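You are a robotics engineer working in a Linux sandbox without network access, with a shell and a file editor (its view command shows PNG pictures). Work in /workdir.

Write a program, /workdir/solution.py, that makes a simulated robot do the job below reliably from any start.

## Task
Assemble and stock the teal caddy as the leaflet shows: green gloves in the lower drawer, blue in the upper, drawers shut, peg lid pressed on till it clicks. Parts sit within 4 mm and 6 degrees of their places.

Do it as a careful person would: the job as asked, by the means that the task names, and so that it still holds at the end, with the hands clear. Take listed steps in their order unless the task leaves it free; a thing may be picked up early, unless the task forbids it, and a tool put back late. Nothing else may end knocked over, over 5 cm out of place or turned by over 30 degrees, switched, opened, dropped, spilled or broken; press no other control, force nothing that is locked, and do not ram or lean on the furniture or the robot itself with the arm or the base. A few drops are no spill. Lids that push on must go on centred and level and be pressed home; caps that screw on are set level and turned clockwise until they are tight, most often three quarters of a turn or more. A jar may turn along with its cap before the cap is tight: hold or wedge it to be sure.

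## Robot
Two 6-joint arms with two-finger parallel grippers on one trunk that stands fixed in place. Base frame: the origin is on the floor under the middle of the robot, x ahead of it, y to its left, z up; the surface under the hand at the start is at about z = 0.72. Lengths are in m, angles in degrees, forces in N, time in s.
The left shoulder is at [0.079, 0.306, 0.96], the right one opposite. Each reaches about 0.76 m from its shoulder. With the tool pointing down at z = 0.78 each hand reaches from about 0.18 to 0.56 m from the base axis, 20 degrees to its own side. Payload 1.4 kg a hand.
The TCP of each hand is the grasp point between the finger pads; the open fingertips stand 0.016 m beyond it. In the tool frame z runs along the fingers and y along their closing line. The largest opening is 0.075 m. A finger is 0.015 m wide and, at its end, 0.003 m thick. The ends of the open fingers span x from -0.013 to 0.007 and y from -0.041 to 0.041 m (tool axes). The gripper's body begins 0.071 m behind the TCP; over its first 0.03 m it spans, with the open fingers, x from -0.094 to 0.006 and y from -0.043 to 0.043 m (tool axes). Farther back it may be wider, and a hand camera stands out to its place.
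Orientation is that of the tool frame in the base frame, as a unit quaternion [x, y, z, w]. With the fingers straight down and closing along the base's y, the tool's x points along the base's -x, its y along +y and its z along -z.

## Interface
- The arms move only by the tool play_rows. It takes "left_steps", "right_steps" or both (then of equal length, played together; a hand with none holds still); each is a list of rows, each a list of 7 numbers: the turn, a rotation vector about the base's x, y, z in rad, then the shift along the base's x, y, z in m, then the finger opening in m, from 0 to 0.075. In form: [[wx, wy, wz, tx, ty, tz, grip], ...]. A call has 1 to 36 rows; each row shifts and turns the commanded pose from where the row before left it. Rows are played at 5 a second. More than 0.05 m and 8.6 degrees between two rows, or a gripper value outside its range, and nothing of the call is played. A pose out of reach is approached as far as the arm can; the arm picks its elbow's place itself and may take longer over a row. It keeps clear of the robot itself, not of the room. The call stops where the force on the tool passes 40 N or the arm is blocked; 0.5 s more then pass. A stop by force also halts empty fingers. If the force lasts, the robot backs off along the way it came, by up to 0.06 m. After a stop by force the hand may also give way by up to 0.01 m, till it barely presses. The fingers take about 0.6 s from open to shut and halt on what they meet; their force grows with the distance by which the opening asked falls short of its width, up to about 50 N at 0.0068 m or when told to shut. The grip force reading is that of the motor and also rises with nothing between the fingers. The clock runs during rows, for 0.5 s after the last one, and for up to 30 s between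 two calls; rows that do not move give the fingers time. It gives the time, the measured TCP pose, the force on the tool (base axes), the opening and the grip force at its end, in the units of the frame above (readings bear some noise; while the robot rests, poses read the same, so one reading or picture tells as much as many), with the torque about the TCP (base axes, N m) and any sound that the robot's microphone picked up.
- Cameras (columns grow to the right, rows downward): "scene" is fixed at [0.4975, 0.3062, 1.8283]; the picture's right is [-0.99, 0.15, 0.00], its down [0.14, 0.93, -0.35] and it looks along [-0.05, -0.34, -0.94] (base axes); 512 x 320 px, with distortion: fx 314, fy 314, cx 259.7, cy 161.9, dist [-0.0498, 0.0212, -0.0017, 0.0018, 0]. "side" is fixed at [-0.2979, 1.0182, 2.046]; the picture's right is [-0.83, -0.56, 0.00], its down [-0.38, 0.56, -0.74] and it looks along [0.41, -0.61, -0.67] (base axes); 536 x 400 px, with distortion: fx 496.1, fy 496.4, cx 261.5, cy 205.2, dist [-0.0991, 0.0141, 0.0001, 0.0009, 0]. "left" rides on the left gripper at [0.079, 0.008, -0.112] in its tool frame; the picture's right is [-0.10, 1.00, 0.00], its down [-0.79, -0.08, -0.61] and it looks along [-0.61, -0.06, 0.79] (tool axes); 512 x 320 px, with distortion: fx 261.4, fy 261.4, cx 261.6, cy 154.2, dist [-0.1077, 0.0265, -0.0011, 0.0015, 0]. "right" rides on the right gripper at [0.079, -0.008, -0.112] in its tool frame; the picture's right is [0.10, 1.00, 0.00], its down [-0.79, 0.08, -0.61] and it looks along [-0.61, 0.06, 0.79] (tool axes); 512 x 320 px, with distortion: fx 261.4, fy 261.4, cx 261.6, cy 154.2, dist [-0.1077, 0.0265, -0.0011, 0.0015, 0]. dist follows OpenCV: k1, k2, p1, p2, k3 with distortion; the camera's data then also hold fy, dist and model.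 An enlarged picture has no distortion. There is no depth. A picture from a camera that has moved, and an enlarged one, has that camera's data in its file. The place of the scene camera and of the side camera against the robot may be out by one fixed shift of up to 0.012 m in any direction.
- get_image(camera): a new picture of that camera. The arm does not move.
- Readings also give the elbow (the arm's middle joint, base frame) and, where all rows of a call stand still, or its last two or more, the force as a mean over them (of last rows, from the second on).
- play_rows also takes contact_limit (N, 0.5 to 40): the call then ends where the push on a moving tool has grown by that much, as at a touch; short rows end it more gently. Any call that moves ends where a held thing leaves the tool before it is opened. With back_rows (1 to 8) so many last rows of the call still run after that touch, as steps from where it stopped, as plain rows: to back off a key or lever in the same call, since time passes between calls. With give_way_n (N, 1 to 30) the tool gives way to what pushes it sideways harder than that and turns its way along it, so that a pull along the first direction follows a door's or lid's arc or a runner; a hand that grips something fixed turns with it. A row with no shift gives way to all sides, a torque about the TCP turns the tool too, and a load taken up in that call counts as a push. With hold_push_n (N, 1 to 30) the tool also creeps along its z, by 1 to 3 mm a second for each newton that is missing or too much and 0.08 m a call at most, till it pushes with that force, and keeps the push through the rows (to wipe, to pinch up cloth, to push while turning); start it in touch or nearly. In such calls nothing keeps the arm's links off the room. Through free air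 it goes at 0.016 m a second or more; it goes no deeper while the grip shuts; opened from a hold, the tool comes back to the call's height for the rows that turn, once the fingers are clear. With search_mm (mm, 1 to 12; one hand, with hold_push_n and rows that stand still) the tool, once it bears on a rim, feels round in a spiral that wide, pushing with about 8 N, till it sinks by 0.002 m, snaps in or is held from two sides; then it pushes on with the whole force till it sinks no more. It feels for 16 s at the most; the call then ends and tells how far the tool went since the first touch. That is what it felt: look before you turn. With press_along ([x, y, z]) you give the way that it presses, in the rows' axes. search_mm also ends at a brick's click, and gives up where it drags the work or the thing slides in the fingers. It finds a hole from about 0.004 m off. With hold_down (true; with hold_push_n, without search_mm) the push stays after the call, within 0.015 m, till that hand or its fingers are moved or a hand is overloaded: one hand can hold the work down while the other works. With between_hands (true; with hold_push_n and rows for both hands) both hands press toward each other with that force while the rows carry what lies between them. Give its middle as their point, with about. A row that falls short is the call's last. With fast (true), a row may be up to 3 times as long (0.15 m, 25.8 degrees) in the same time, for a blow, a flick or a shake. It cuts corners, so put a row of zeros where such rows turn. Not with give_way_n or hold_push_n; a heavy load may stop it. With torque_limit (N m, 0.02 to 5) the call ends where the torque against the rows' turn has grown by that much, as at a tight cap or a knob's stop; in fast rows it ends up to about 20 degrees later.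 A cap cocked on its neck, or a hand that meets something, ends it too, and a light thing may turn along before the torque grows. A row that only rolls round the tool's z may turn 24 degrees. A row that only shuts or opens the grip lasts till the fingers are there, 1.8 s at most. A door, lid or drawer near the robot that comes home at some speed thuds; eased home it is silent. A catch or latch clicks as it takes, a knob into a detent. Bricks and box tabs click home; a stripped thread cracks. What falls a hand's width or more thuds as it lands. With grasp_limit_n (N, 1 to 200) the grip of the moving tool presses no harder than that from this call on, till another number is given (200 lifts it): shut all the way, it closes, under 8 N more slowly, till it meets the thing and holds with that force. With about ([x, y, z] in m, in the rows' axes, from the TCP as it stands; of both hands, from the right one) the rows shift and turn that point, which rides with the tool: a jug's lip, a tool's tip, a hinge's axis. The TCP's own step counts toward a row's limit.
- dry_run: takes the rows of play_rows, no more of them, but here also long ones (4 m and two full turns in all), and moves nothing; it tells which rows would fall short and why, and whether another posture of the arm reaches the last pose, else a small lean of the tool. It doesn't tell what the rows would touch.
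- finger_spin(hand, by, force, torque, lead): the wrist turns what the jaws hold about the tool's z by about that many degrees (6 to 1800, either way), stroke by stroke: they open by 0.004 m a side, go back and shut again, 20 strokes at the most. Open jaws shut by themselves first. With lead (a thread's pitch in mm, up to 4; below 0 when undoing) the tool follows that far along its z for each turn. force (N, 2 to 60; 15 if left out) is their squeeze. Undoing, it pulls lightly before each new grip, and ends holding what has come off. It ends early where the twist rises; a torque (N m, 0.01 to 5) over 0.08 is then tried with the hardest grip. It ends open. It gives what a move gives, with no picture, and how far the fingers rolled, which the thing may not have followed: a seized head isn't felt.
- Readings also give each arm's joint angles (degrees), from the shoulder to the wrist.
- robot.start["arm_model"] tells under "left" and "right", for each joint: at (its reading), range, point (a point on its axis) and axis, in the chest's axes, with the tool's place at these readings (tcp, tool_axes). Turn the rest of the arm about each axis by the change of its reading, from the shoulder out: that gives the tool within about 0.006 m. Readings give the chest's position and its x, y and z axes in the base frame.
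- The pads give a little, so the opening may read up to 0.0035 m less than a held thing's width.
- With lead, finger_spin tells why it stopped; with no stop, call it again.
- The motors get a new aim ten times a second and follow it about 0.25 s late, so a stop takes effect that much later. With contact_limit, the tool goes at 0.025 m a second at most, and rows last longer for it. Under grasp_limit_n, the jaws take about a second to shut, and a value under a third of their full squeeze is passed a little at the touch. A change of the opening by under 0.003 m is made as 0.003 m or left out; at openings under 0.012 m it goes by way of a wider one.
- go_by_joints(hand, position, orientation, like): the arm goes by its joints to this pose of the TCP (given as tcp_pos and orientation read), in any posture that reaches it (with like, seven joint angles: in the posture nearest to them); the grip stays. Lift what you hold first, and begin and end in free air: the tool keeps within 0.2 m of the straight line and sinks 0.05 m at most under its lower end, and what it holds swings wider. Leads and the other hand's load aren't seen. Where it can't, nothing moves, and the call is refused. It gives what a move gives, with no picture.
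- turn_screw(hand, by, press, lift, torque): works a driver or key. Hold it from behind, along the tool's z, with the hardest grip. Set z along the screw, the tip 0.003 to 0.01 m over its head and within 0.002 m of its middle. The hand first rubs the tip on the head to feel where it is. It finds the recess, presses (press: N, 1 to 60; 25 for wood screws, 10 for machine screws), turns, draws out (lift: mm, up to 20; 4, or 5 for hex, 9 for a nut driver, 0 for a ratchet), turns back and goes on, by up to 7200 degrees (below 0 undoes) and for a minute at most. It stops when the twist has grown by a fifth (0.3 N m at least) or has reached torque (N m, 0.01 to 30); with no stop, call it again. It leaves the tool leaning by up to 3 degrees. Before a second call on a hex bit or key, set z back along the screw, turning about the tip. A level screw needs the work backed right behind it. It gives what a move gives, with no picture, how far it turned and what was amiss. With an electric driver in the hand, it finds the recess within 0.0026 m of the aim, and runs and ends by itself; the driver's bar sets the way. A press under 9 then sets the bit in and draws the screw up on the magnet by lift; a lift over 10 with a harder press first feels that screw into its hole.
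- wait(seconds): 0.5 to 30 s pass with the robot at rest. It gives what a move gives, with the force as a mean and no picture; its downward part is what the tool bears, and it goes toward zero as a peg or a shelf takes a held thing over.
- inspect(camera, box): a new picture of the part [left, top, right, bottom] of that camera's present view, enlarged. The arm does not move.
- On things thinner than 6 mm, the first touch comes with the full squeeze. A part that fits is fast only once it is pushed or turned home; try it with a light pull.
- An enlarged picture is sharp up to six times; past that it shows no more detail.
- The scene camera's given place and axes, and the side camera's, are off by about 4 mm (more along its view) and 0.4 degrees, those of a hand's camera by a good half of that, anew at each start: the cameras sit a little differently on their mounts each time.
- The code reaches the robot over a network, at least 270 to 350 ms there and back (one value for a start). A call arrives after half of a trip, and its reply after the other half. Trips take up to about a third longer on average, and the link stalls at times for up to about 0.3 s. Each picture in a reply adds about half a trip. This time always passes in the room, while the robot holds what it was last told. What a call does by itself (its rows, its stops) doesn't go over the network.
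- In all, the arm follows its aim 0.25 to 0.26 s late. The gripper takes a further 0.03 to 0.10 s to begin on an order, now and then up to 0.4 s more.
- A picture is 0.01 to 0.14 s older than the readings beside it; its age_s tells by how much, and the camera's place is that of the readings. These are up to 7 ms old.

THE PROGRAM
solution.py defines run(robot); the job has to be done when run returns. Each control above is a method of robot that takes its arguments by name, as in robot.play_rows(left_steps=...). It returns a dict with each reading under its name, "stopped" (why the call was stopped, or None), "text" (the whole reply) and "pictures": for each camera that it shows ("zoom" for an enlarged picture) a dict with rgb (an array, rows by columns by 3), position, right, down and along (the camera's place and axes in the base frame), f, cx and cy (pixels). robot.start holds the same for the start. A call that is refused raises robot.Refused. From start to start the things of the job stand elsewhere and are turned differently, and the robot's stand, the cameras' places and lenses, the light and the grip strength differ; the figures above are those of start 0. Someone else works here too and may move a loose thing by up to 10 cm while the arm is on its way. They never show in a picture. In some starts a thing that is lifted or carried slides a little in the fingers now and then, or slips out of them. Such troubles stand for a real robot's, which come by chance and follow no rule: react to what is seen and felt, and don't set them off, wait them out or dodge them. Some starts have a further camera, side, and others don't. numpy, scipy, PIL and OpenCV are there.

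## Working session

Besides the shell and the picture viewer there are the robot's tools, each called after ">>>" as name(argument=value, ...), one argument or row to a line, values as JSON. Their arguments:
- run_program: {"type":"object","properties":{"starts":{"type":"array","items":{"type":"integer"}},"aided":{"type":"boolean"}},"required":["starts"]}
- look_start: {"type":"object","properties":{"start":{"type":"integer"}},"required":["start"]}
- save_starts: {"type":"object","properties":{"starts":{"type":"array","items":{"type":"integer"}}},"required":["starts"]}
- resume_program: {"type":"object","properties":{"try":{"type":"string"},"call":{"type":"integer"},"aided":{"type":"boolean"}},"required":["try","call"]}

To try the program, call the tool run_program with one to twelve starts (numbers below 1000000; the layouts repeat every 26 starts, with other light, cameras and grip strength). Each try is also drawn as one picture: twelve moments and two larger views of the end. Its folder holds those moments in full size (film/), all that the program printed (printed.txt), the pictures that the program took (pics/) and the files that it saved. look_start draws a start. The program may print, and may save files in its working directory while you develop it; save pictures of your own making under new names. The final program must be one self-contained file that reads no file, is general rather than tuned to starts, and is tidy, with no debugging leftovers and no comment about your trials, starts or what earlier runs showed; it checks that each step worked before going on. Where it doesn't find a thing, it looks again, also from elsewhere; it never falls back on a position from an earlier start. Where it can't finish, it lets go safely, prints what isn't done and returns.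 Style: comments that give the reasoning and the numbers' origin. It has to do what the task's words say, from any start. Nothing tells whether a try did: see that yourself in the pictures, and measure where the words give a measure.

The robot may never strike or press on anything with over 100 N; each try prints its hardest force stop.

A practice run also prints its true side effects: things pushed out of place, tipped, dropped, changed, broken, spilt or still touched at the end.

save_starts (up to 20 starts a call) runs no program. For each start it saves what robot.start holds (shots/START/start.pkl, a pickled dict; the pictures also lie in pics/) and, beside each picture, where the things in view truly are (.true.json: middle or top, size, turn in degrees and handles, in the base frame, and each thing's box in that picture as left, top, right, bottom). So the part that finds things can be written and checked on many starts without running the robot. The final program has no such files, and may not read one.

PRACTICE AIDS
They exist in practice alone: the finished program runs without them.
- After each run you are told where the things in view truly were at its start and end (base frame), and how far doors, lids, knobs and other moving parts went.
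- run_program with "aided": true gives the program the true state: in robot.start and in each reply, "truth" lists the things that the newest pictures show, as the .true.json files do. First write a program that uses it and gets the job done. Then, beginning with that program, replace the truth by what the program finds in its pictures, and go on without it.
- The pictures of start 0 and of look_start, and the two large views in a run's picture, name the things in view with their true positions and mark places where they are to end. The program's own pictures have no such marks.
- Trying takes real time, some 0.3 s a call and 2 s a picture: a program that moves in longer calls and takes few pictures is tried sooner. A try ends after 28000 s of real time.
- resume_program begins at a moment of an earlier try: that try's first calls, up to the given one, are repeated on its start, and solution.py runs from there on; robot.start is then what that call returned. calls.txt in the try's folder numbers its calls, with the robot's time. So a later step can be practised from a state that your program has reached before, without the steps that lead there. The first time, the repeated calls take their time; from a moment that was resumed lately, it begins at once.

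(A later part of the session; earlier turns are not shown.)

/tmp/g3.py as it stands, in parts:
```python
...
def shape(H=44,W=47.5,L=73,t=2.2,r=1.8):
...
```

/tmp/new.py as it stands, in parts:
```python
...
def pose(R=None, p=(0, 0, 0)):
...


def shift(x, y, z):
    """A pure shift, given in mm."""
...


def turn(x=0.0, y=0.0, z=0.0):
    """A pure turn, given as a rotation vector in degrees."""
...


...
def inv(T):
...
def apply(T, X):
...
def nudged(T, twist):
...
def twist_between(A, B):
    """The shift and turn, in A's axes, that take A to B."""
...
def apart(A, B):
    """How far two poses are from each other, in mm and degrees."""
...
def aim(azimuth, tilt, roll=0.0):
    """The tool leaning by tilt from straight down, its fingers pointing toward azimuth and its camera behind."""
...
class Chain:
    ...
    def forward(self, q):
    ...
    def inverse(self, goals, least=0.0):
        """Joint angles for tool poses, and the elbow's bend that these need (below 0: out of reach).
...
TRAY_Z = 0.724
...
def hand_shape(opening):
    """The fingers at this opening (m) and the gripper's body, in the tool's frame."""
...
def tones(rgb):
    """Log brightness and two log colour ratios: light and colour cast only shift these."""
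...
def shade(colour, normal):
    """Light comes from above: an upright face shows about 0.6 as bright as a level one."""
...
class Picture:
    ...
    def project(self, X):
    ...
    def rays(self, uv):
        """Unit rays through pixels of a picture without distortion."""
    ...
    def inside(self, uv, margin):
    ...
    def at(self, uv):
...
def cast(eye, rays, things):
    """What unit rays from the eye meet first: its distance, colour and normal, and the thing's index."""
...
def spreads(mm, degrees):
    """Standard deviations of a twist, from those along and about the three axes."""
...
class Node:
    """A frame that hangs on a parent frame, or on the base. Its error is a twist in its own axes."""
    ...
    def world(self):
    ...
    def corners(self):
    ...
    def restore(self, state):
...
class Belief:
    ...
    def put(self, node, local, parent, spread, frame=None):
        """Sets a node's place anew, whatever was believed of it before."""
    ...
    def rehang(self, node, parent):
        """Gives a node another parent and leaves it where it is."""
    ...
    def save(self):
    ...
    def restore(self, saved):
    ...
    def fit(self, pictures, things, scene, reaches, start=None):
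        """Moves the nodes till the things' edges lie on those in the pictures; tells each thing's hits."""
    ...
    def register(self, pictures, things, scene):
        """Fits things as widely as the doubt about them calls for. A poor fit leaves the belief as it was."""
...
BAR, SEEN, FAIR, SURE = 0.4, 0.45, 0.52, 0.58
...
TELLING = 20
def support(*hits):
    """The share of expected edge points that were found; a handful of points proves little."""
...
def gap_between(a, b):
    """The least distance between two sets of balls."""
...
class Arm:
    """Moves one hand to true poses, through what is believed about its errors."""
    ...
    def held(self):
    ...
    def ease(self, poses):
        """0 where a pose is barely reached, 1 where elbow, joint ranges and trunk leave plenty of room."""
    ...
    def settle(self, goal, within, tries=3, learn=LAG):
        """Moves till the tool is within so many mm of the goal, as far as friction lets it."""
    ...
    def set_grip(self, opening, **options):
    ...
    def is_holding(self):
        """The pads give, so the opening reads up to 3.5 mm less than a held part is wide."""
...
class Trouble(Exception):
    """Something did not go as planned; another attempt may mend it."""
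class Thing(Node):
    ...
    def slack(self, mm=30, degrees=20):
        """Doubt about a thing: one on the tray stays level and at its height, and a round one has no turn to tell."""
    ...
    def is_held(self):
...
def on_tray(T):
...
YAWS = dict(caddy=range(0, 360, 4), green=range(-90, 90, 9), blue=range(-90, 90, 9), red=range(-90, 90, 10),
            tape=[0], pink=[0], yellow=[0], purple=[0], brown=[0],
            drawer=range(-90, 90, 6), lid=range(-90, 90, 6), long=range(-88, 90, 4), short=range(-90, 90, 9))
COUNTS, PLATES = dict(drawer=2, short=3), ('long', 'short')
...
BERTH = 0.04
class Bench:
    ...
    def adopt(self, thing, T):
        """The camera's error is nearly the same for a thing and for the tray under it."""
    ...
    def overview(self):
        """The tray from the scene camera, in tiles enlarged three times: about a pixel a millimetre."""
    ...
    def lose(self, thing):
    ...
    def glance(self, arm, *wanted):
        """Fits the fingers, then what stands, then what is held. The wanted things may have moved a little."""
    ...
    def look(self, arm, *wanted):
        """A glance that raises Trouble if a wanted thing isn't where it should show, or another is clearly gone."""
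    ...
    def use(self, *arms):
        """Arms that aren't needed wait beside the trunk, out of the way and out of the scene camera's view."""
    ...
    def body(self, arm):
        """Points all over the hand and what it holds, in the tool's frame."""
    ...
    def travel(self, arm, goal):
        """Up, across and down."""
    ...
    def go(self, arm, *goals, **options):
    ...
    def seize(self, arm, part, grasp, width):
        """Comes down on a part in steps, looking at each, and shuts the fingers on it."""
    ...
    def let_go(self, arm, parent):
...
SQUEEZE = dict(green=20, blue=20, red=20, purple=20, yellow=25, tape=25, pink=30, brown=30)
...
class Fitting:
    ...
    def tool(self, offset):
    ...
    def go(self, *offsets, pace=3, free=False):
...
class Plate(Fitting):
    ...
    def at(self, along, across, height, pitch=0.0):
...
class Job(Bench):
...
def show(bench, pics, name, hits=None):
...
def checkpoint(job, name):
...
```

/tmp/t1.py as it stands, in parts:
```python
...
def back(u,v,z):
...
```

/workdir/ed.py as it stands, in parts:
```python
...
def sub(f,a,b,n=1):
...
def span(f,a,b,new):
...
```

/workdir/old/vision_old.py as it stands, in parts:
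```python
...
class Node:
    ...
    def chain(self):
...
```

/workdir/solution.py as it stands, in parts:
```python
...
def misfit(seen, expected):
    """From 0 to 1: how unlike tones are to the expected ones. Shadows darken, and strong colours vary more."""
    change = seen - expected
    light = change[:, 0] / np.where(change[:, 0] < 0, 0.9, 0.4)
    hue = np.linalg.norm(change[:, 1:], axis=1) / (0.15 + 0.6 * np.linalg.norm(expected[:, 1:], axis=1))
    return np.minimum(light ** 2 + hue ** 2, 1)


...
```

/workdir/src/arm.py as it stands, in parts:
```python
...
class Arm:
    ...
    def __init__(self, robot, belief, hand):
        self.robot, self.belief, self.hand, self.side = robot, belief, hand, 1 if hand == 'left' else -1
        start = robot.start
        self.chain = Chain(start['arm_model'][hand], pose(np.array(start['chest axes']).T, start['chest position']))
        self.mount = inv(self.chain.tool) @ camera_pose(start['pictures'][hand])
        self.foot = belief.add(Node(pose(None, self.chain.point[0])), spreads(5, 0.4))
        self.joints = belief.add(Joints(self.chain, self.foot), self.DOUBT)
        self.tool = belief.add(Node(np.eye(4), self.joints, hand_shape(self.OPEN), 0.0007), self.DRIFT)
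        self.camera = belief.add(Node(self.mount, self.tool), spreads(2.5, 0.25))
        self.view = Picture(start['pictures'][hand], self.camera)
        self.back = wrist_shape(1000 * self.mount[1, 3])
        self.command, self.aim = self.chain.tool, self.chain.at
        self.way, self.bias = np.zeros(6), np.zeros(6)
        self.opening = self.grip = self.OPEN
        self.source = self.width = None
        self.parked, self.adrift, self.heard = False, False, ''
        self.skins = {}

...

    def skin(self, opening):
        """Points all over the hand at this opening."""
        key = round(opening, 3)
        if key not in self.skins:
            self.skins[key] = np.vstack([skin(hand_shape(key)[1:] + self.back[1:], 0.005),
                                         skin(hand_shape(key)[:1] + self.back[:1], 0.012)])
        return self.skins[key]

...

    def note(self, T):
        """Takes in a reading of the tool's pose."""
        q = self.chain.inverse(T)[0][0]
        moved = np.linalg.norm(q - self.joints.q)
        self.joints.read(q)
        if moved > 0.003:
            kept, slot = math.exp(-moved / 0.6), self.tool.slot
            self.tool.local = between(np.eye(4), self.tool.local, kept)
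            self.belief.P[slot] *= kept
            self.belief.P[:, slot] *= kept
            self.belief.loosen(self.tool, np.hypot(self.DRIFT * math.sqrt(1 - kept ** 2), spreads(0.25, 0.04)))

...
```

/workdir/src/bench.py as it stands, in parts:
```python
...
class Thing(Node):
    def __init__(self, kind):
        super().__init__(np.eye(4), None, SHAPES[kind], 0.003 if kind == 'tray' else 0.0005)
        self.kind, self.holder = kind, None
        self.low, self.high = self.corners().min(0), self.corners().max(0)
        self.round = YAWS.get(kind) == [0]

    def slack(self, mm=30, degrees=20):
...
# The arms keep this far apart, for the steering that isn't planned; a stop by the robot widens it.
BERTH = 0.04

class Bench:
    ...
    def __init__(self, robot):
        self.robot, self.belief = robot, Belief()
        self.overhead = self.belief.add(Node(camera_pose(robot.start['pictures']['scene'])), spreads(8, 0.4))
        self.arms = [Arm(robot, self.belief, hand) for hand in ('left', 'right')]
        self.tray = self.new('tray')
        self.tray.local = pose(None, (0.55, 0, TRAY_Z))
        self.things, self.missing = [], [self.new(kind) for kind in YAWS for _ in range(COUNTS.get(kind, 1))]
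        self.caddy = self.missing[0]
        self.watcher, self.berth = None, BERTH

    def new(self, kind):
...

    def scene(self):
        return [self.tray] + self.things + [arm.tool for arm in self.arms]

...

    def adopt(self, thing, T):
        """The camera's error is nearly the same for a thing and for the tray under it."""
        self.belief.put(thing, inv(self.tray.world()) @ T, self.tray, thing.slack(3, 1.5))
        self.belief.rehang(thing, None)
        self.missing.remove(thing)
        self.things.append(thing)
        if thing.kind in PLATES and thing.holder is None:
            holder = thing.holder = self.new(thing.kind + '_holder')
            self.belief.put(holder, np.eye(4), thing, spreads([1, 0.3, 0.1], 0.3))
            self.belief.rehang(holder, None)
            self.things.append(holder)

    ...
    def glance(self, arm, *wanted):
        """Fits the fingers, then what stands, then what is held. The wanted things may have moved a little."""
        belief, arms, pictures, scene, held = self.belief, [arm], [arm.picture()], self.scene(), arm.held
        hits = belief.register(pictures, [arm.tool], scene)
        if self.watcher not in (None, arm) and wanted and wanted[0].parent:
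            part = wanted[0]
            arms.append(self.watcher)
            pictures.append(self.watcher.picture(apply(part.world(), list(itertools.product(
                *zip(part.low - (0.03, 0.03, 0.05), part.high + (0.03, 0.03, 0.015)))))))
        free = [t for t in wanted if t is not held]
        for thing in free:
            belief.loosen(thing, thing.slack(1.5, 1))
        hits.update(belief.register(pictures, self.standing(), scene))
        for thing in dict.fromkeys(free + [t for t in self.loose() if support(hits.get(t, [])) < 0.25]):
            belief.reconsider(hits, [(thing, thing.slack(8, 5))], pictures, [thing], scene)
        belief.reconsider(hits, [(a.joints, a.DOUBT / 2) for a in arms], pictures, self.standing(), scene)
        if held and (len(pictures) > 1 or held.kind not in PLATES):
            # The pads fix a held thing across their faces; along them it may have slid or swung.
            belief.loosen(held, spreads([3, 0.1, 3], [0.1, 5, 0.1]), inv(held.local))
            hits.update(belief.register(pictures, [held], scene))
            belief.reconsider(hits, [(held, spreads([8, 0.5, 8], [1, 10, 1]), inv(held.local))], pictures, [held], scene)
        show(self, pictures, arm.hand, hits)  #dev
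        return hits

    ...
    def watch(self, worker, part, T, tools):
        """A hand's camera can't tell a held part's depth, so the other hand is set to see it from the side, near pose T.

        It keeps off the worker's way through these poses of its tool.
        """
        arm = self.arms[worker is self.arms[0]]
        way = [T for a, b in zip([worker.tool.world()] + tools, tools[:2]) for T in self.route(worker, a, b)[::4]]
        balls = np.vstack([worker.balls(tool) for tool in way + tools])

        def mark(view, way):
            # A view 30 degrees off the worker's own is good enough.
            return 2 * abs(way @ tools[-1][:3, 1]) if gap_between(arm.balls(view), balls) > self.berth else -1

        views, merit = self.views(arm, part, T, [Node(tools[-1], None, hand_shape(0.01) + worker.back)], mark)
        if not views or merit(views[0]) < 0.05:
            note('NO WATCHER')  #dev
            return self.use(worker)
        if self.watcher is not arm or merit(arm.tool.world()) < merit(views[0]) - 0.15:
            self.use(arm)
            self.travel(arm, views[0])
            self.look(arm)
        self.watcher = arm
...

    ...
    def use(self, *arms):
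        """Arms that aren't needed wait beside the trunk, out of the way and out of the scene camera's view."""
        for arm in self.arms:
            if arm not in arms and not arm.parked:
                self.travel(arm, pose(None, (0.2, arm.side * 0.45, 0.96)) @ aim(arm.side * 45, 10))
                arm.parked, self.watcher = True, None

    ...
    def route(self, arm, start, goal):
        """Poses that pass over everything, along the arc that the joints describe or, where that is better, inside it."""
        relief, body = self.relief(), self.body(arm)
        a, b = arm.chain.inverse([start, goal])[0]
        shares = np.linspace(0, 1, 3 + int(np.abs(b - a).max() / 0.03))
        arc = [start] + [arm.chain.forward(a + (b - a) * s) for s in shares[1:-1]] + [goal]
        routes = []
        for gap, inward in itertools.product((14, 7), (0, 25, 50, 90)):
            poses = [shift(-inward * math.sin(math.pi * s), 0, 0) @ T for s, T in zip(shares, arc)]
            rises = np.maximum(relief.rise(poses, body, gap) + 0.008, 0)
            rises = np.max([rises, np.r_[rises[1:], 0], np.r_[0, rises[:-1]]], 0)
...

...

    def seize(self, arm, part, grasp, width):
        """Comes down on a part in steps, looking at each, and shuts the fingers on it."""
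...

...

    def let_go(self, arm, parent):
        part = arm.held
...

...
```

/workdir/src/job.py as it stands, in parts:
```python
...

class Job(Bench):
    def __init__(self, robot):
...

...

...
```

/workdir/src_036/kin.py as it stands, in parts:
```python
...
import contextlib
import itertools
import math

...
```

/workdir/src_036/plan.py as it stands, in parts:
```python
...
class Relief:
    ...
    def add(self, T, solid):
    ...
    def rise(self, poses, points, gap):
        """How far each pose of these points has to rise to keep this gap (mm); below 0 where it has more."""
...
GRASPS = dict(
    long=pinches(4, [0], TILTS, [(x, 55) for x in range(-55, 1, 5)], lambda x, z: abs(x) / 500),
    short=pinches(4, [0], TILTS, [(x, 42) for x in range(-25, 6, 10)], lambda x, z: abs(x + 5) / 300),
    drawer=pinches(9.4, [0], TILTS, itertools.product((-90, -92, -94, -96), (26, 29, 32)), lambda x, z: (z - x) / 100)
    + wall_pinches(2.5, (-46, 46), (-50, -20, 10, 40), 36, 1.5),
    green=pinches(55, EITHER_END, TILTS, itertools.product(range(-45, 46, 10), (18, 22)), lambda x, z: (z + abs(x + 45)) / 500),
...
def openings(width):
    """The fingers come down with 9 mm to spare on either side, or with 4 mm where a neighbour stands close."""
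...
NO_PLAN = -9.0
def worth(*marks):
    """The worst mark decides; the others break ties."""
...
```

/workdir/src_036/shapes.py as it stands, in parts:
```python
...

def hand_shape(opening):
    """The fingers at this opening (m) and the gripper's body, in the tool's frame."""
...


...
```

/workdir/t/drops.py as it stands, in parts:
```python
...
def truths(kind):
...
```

```bash
cd /workdir && cat > src/rescue.py <<'E'


# ---------------------------------------------------------------- parts that have fallen over

def misfit(seen, expected):
    """From 0 to 1: how unlike tones are to the expected ones. Shadows darken, and strong colours vary more."""
    change = seen - expected
    light = change[..., 0] / np.where(change[..., 0] < 0, 0.9, 0.4)
    hue = np.linalg.norm(change[..., 1:], axis=-1) / (0.15 + 0.6 * np.linalg.norm(expected[..., 1:], axis=-1))
    return np.minimum(light ** 2 + hue ** 2, 1)


class Evidence:
    """Rays about 3 mm apart through an enlarged picture, with how badly the known scene accounts for each."""

    def __init__(self, picture, thing, scene):
        self.picture, self.thing, self.eye = picture, thing, picture.node.world()[:3, 3]
        self.pitch = 0.003 * picture.f[0] / np.linalg.norm(thing.world()[:3, 3] - self.eye)
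        uv = np.dstack(np.meshgrid(*(np.arange(0, n, self.pitch) for n in picture.size)))
        self.shape = uv.shape[:2]
        self.rays, seen = picture.rays(uv.reshape(-1, 2)), tones(picture.at(uv)).reshape(-1, 3)
        depth, colour, normal, which = cast(self.eye, self.rays, scene)
        expected = tones(shade(colour, normal))
        # Each known thing gets the cast that it shows, and the brightness of its parts that aren't in shadow.
        casts = {k: np.percentile((seen - expected)[which == k], (80, 50, 50), 0).diagonal() for k in set(which)}
        expected += np.array([casts[k] for k in which])
        self.seen, expected = seen - casts.get(0, 0), expected - casts.get(0, 0)
        # The known things may be a ray off. Of the room beyond the tray nothing is known.
        near = [np.roll(expected.reshape(*self.shape, 3), k, (0, 1)).reshape(-1, 3) for k in itertools.product((-1, 0, 1), repeat=2)]
        self.odd = np.where(which < 0, 0.3, misfit(self.seen, np.array(near)).min(0))
        self.depth = depth

    def gain(self, T):
        """How many more rays are accounted for with the thing at pose T."""
        way = apply(T, self.thing.middle) - self.eye
        i = np.flatnonzero(self.rays @ way > math.sqrt(max(way @ way - np.sum((self.thing.high - self.thing.low) ** 2) / 4, 0)))
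        depth, colour, normal, which = cast(self.eye, self.rays[i], [Node(T, None, self.thing.solids)])
        shown = (which == 0) & (depth < self.depth[i])
        return np.sum(self.odd[i[shown]] - misfit(self.seen[i[shown]], tones(shade(colour[shown], normal[shown]))) - 0.05)

    def clues(self, X):
        """For points in space, how much better one of the thing's colours accounts for what is seen there."""
        colours = np.array(list({tuple(s.colour * light) for s in self.thing.solids for light in (0.7, 1)}))
        clues = np.maximum(self.odd - misfit(self.seen, tones(colours)[:, None]).min(0) - 0.1, 0.01)
        uv = self.picture.project(X)
        i = np.ravel_multi_index(np.round(uv / self.pitch).astype(int).T[::-1], self.shape, 'clip')
        hidden = ~self.picture.inside(uv, 0) | (np.linalg.norm(X - self.eye, axis=1) > self.depth[i] + 0.004)
        return np.where(hidden, 0.1, cv2.blur(clues.reshape(self.shape), (3, 3)).ravel()[i])


def fallen_poses(thing, evidences, relief, spots, rng):
    """Tries a thing in random turns about these spots, and breeds the poses that rest on something and suit the pictures."""
    middle, points = pose(None, thing.middle), skin(thing.solids, 0.008) - thing.middle

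    def rated(T):
        T = pose(None, (0, 0, relief.rise([T], points, 0)[0] * rng.uniform(0, 1))) @ T
        return sum(e.gain(T @ inv(middle)) for e in evidences) - (relief.rise([T], points, 0)[0] / 0.0045) ** 2, T

    pool = [rated(pose(R, spot)) for R, spot in zip(Rotation.random(len(spots), rng).as_matrix(), spots)]
    for size in 0.8 ** np.arange(9):
        kept = []
        for gain, T in sorted(pool, key=lambda pair: -pair[0]):
            if len(kept) < max(30 * size, 8) and all(max(apart(T, other)) > 25 * size for _, other in kept):
                kept.append((gain, T))
        pool = kept + [rated(nudged(T, rng.normal(size=6) * size * spreads(6, 18) * rng.uniform(0.2, 1, 6)))
                       for _, T in kept for _ in range(300 // len(kept))]
    return [T @ inv(middle) for _, T in kept]


def within(solids, points, gap=0.0):
    """Which of the points lie in one of the solids, or within about this gap of it."""
    return np.any([(points @ s.normals.T - s.offsets).max(-1) < gap for s in solids], 0)


def any_pinches(part, count, rng):
    """Random grasps across the pieces of a part, from any side, with their widths. Many won't get a hold."""
    low, high = np.stack([(s.corners.min(0), s.corners.max(0)) for s in part.solids], 1)[:, rng.integers(len(part.solids), size=count)]
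    across = np.eye(3)[rng.integers(3, size=count)] * rng.choice((-1, 1), (count, 1))
    along = np.cross(across, rng.normal(size=(count, 3)))
    along /= np.linalg.norm(along, axis=1)[:, None]
    points = low + (high - low) * np.where(across, 0.5, rng.random((count, 3))) - along * rng.uniform(0, 0.013, (count, 1))
    frames, widths = np.dstack([np.cross(across, along), across, along]), np.abs((high - low) * across).sum(1)
    return [(turn(z=360 * rng.random() * part.round) @ pose(R, p), width) for R, p, width in zip(frames, points, widths) if width < 0.06]


def hold(part, grasp, width):
    """The share of the pads that bears on the part; 0 where something of it stands proud of that."""
    layers = [(x, side * (500 * width + out), z) for out in (-0.7, 1) for side in (-1, 1) for x in (-5, -0.5, 4) for z in np.arange(-8, 13.1, 1.5)]
    inner, outer = within(part.solids, apply(grasp, np.array(layers) / 1000)).reshape(2, 2, -1)
    return inner.all(0).mean() * (not outer.any())


class Rescue(Bench):
    """Finds a part that has tumbled, takes it as it lies, and passes it from hand to hand till it is held the right way."""

    # How far back along its fingers a hand waits before and after a handover (mm).
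    ALOOF = 90

    def peer(self, thing, pictures):
        """An enlarged picture of where a thing is thought to be, from a hand and from another side than these."""
        middle = apply(thing.world(), thing.middle)
        ways = np.array([middle - picture.node.world()[:3, 3] for picture in pictures])
        ways /= np.linalg.norm(ways, axis=1)[:, None]
        options = []
        for arm in self.arms:
            views, merit = self.views(arm, thing, thing.world(), mark=lambda view, way: np.linalg.norm(ways - way, axis=1).min())
            options += [(merit(view), arm, view) for view in views[:1] if not arm.held]
        if not options:
            raise Trouble(f'no hand gets a view of the {thing.kind}')
        _, arm, view = max(options, key=lambda option: option[0])
        self.use(arm)
        self.travel(arm, view)
        self.glance(arm)
        picture = arm.picture(middle + 0.08 * np.array(list(itertools.product((-1, 1), repeat=3))))
        # The picture keeps its place when the hand moves on.
        picture.node = self.belief.add(Node(np.eye(4), arm.camera), spreads(0.1, 0.02))
        self.belief.rehang(picture.node, None)
        return picture

    def fit_fallen(self, thing, poses, pictures):
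        """Of these poses the one whose edges fit the pictures best, as (support, pose)."""
        saved, fits = self.belief.save(), [(0, thing.world())]
        for T in poses:
            self.belief.put(thing, inv(self.tray.world()) @ T, self.tray, spreads(4, 5), pose(None, thing.middle))
            hits = self.belief.register(pictures, [thing], [self.tray] + self.standing()).get(thing, [])
            fits.append((support(hits) * (len(hits) > 2 * TELLING), thing.world()))
            self.belief.restore(saved)
        note('  fallen', thing.kind, *[f'{s:.2f}:{np.round(1000 * apply(T, thing.middle))}/{math.degrees(math.acos(T[2, 2])):.0f}' for s, T in fits[1:]])  #dev
        return max(fits, key=lambda fit: fit[0])

    def locate(self, thing):
        """Finds a thing however it lies, in up to five views. Where it was seen standing, that pose is tried first."""
        standing, last = thing in self.things, thing.world()
        if standing:
            self.lose(thing)
        points = np.c_[self.rng.normal(last[:2, 3], 0.04 if standing else 0.1, (200000, 2)), TRAY_Z + self.rng.uniform(0, 0.13, 200000)]
        pictures, chances, evidences, best = [], np.ones(len(points)), [], (0, last)
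        while len(pictures) < 5 and best[0] < 0.62:
            pictures.append(self.peer(thing, pictures) if pictures else self.overview())
            evidences.append(Evidence(pictures[-1], thing, self.scene()))
            chances *= evidences[-1].clues(points)
            spots = self.rng.choice(points, 1200, p=chances ** 2 / np.sum(chances ** 2))
            crowds = (np.linalg.norm(spots[:, None] - spots, axis=2) < 0.04).sum(1)
            thing.local = pose(None, spots[crowds.argmax()] - thing.middle)
            checkpoint(self, 'fallen', (thing, pictures, evidences, spots, truths(thing.kind)))  #dev
            if len(pictures) > 1:
                poses = fallen_poses(thing, evidences, self.relief(), spots, self.rng) if len(pictures) > 2 else []
                best = self.fit_fallen(thing, poses + [last] * standing + [best[1]] * (best[0] > 0), pictures)
        T = max((best[1] @ S for S in thing.flips), key=lambda T: 2 * T[2, 2] + T[0, 0] + T[1, 0])
        if best[0] < SEEN:
            thing.local = last
            if standing:
                self.adopt(thing, last)
        elif max(apart(T, on_tray(T))) < 3:
            self.adopt(thing, on_tray(T))
        else:
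            self.adopt(thing, T, self.tray)
        note('located', thing.kind, best[0], 1000 * apply(thing.world(), thing.middle), 'tilt', math.degrees(math.acos(T[2, 2])), truths(thing.kind))  #dev
        show(self, pictures[1:], 'fallen')  #dev

    def is_open_to(self, arm, part, grasp, opening):
        """Whether the open hand can come along its fingers to this grasp without touching the part."""
        return not any(within(part.solids, apply(grasp @ shift(0, 0, -mm), arm.skin(opening)), 0.0025).any() for mm in (0, 15, 35))

    def picks(self, part, grasps):
        """Those of the grasps by which an arm can take the part where it lies, as (worth, arm, grasp, width), best first."""
        relief, above, picks = self.relief(part), self.relief(), []
        tools = part.world() @ np.array([grasp for grasp, _ in grasps])
        for arm in self.arms:
            eases = np.min([arm.ease(T) for T in (tools, tools @ shift(0, 0, -45), shift(0, 0, 60) @ tools)], 0)
            for k in np.flatnonzero((eases > 0.05) & (tools[:, 2, 2] < -0.3)):
                grasp, width = grasps[k]
                share = hold(part, grasp, width)
                for opening, most in zip(openings(width), (1, 0.3) * (share > 0.1)):
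                    way, points = [tools[k] @ shift(0, 0, -mm) for mm in (0, 20, 45)], arm.skin(opening)
                    # The fingertips may come down to the tray, so only the gap to their sides counts.
                    room = np.mean([relief.rise(way, points, gap).max() < gap / 1000 for gap in (0, 2, 4, 7)]) * most
                    if room and above.rise(way[2:], points, 4)[0] < 0 and self.is_open_to(arm, part, grasp, opening):
                        # A hold at the very tips is made sure of by coming down on what is below.
                        picks.append((worth(eases[k], room, min(2 * share, 1)) - 3 * np.linalg.norm(grasp[:3, 3] - part.middle),
                                      arm, grasp @ shift(0, 0, 2 * (share < 0.3)), width))
                        break
        return sorted(picks, key=lambda pick: -pick[0])

    def stations(self, arm):
        """Poses over the near part of the tray in which the hand can easily offer a part."""
        places = self.rng.uniform((-0.2, -0.12, 0.16), (-0.05, 0.12, 0.3), (8000, 3)) + self.tray.world()[:3, 3] * (1, 0, 1)
        tools = np.array([pose(R, p) for R, p in zip(Rotation.random(len(places), self.rng).as_matrix(), places)])
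        return tools[np.minimum(arm.ease(tools), arm.ease(tools @ shift(0, 0, -self.ALOOF))) > 0.5]

    def meeting(self, part, giver, stations, grasp, width, other, other_width):
        """One of the giver's stations at which the second hand can take the part by the other grasp, or None."""
        taker, across, relief = self.partner(giver), inv(grasp) @ other, None
        hand, points = giver.solids(openings(width)[0]), taker.skin(openings(other_width)[0])
        if any(within(hand, apply(T, points), 0.006).any() for mm in (0, 25, 50) for T in (across @ shift(0, 0, -mm), shift(0, 0, mm) @ across)):
            return None
        takers = stations @ across
        eases = np.minimum(taker.ease(takers), taker.ease(takers @ shift(0, 0, -self.ALOOF)))
        # The arms' errors are known best, and the cameras have the tray behind them, where the hands point down.
        for k in [k for k in np.argsort(0.3 * (stations + takers)[:, 2, 2] - eases) if eases[k] > 0.4][:6]:
            relief = relief or self.relief(part)
            load = np.c_[apply(stations[k] @ inv(grasp), part.corners()), np.full(len(part.corners()), 0.01)]
            pair = (giver, stations[k]), (taker, takers[k])
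            if relief.rise([np.eye(4)], load[:, :3], 14)[0] < 0 and all(self.has_way(*a, *b, load, relief) for a, b in (pair, pair[::-1])):
                return stations[k]
        return None

    def has_way(self, arm, tool, other, other_tool, load, relief):
        """Whether an arm gets to this pose and back to its rest, while the other one holds the load at that pose."""
        aloof, balls = tool @ shift(0, 0, -self.ALOOF), other.balls(other_tool)
        return (relief.rise([tool, aloof], arm.skin(Arm.OPEN), 14).max() < 0 and gap_between(arm.balls(tool)[:9], balls) > self.berth
                and all(gap_between(arm.balls(T), np.vstack([balls, load])) > 0.005 for T in arm.arc(aloof, arm.rest)[::4]))

    def hand_over(self, giver, station, grasp, width):
        taker, part = self.partner(giver), giver.held
        self.use(giver)
        self.travel(giver, station)
        self.look(giver, part)
        self.watcher, taker.grip = giver, openings(width)[0]
        self.travel(taker, part.world() @ grasp @ shift(0, 0, -self.ALOOF))
        try:
            self.look(taker, part)
            self.pick(taker, part, grasp, width, True)
            taker.source = giver.source
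        finally:
            free = taker if giver.held else giver
            free.set_grip(openings(width if free is taker else giver.width)[0])
            self.go(free, free.tool.world() @ shift(0, 0, -self.ALOOF), pace=8)
            self.use(self.partner(free))

    def regrasp(self, part, finals):
        """Makes the next move toward one of these grasps (for each arm: grasp and width): a pick or a handover."""
        stations = {arm: self.stations(arm) for arm in self.arms}
        if part.is_held():
            picks = [(0, arm, inv(part.local), arm.width) for arm in self.arms if arm.held is part]
        else:
            picks = self.picks(part, any_pinches(part, 8000, self.rng))
            direct = [pick for arm in self.arms if finals[arm] for pick in self.picks(part, finals[arm]) if pick[1] is arm]
            picks = [pick for pick in picks[:30] if pick[0] > picks[0][0] - 0.4]
            note('picks', *[f'{p[0]:.2f}{p[1].hand[0]}{1000 * p[3]:.0f}' for p in picks], 'direct', *[f'{p[0]:.2f}' for p in direct[:5]])  #dev
            if direct and direct[0][0] > max([pick[0] - 0.6 for pick in picks], default=NO_PLAN):
                return self.take_up(part, *direct[0][1:])

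        def passing(giver, grasp, width, others):
            return next(((T, *other) for other in others for T in [self.meeting(part, giver, stations[giver], grasp, width, *other)]
                         if T is not None), None)

        targets = finals
        for relay in False, True:
            if relay:
                # Where no pick leads to a final grasp, the other hand takes the part anyhow and gives it back.
                firm = [pinch for pinch in any_pinches(part, 1500, self.rng) if hold(part, *pinch) > 0.45
                        and self.is_open_to(self.arms[0], part, pinch[0], openings(pinch[1])[0])][:80]
                targets = {arm: [pinch for pinch in firm if passing(arm, *pinch, finals[self.partner(arm)][:15])] for arm in self.arms}
            for _, arm, grasp, width in picks:
                way = passing(arm, grasp, width, targets[self.partner(arm)])
                if way:
                    note('regrasp', arm.hand, 'relay' * relay, grasp[:3, 3] * 1000, width * 1000, 'then', way[1][:3, 3] * 1000, way[2] * 1000, 'at', way[0][:3, 3] * 1000, way[0][:3, 2], (way[0] @ inv(grasp) @ way[1])[:3, 2])  #dev
                    return self.hand_over(arm, *way) if part.is_held() else self.take_up(part, arm, grasp, width)
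        raise Trouble(f'neither hand can take the {part.kind} as it lies')

    def take_up(self, part, arm, grasp, width):
        self.use(arm)
        self.pick(arm, part, grasp, width, True)
        self.go(arm, shift(0, 0, 60) @ arm.tool.world(), pace=5)
        self.look(arm, part)
E
python3 - <<'E'
from ed import *
sub('bench',"BERTH = 0.04","BERTH = 0.035")
sub('bench',"""        self.round = YAWS.get(kind) == [0]
""","""        self.middle, self.round = (self.low + self.high) / 2, YAWS.get(kind) == [0]
        # The turns that leave it as it is, whether it has a top or not.
        halves = [turn()] + [turn(*axis) for axis in 180 * np.eye(3) if kind in (*PLATES, 'green', 'blue', 'red', 'tape', 'purple')]
        self.flips = [pose(None, self.middle) @ S @ pose(None, -self.middle) for S in halves]
""")
sub('bench',"""        self.watcher, self.berth = None, BERTH
""","""        self.watcher, self.berth, self.rng = None, BERTH, np.random.default_rng(0)
""")
sub('bench',"""    def scene(self):
""","""    def partner(self, arm):
        return self.arms[arm is self.arms[0]]

    def scene(self):
""")
sub('bench',"arm = self.arms[worker is self.arms[0]]","arm = self.partner(worker)")
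sub('bench','''    def adopt(self, thing, T):
        """The camera's error is nearly the same for a thing and for the tray under it."""
        self.belief.put(thing, inv(self.tray.world()) @ T, self.tray, thing.slack(3, 1.5))
        self.belief.rehang(thing, None)
''','''    def adopt(self, thing, T, parent=None):
        """The camera's error is nearly the same for a thing and for the tray under it. One that isn't standing hangs on the tray."""
        thing.parent = parent
        self.belief.put(thing, inv(self.tray.world()) @ T, self.tray, thing.slack(3, 1.5))
        self.belief.rehang(thing, parent)
''')
sub('bench',"""        hits.update(belief.register(pictures, self.standing(), scene))
""","""        # At a handover the two hands see each other and the part between them.
        offered = [t for t in free if t.is_held()]
        hits.update(belief.register(pictures, self.standing() + offered + [a.tool for a in arms if offered], scene))
""")
sub('bench',"if held and (len(pictures) > 1 or held.kind not in PLATES):","""# A divider that is held by its faces shows only its edge to that hand's camera.
        if held and (len(pictures) > 1 or held.kind not in PLATES or arm.width > 0.01):""")
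sub('bench',"self.travel(arm, pose(None, (0.2, arm.side * 0.45, 0.96)) @ aim(arm.side * 45, 10))","self.travel(arm, arm.rest)")
sub('bench','''"""Arms that aren't needed wait beside the trunk, out of the way and out of the scene camera's view."""''','''"""Arms that aren't needed go to their rest."""''')
sub('arm',"""        self.command, self.aim = self.chain.tool, self.chain.at
""","""        # Beside the trunk it is out of the way and out of the scene camera's view.
        self.rest = pose(None, (0.2, self.side * 0.45, 0.96)) @ aim(self.side * 45, 10)
        self.command, self.aim = self.chain.tool, self.chain.at
""")
sub('bench',"""        relief, body = self.relief(), self.body(arm)
        a, b = arm.chain.inverse([start, goal])[0]
        shares = np.linspace(0, 1, 3 + int(np.abs(b - a).max() / 0.03))
        arc = [start] + [arm.chain.forward(a + (b - a) * s) for s in shares[1:-1]] + [goal]
        routes = []
""","""        relief, body, arc, routes = self.relief(), self.body(arm), arm.arc(start, goal), []
""")
sub('bench',"poses = [shift(-inward * math.sin(math.pi * s), 0, 0) @ T for s, T in zip(shares, arc)]","poses = [shift(-inward * math.sin(a), 0, 0) @ T for a, T in zip(np.linspace(0, math.pi, len(arc)), arc)]")
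sub('arm',"""    def note(self, T):
""",'''    def arc(self, start, goal):
        """The tool's poses as all joints turn evenly from one pose to the other."""
        a, b = self.chain.inverse([start, goal])[0]
        return [start] + [self.chain.forward(q) for q in np.linspace(a, b, 3 + int(np.abs(b - a).max() / 0.03))[1:-1]] + [goal]

    def note(self, T):
''')
sub('arm',"""    def skin(self, opening):
""","""    def solids(self, opening):
        return hand_shape(round(opening, 3)) + self.back

    def skin(self, opening):
""")
sub('shapes',"def hand_shape(opening):","@functools.lru_cache(200)\ndef hand_shape(opening):")
sub('kin',"import itertools\n","import functools\nimport itertools\n")
sub('bench',"[Node(tools[-1], None, hand_shape(0.01) + worker.back)]","[Node(tools[-1], None, worker.solids(0.01))]")
span('bench',"    def seize(self","    def let_go(self",'''    def seize(self, arm, part, grasp, width, axial=False):
        """Comes to a part in steps, from above or along the fingers, looks at each, and shuts the fingers on it."""
        def before(mm):
            return part.world() @ grasp @ shift(0, 0, -mm) if axial else shift(0, 0, mm) @ part.world() @ grasp

        relief = self.relief(*[part] * axial)
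        arm.grip = max(openings(width), key=lambda opening: min(relief.room(before(4 * axial)[None], arm.skin(opening))[0], 0.3))
        self.travel(arm, before(45))
        self.look(arm, part)
        arm.settle(before(40), 10)
        self.go(arm, before(22), pace=7)
        self.look(arm, part)
        arm.settle(before(20), 6)
        self.go(arm, before(0), pace=5)
        arm.settle(before(0), 1.8)
        arm.set_grip(0, grasp_limit_n=SQUEEZE.get(part.kind, 200))
        arm.width = width
        if not arm.is_holding():
            raise Trouble(f'the fingers shut to {1000 * arm.opening:.1f} mm on the {part.kind}')

    def pick(self, arm, part, grasp, width, axial=False):
        self.seize(arm, part, grasp, width, axial)
        arm.source = part.world()
        # The pads centre and square the part; along their faces it lies as the hand happened to meet it.
        grasp = nudged(grasp, twist_between(part.world() @ grasp, arm.tool.world()) * (1, 0, 1, 0, 1, 0))
        # Of the ways to name its ends, that one is kept in which the grasp is nearest to a usual one.
        usual = np.array([G for G, _, _ in GRASPS[part.kind]])
        grasp = min((S @ grasp for S in part.flips), key=lambda G: np.abs((G - usual) * (1, 1, 1, 20)).sum((1, 2)).min())
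        self.belief.put(part, inv(grasp), arm.tool, spreads([2, 0.3, 2], [0.5, 2, 0.5]), grasp)

''')
sub('job',"class Job(Bench):","class Job(Rescue):")
E
grep -n "EITHER_END" src/plan.py
```

```text
71:ALL_ROUND, EITHER_END, TILTS = range(0, 360, 10), (0, 180), range(10, 61, 5)
77:    green=pinches(55, EITHER_END, TILTS, itertools.product(range(-45, 46, 10), (18, 22)), lambda x, z: (z + abs(x + 45)) / 500),
80:    red=pinches(56, EITHER_END, TILTS, itertools.product((-11, -3, 8), (68, 74)), lambda x, z: z / 200 + abs(x + 3) / 50)
```

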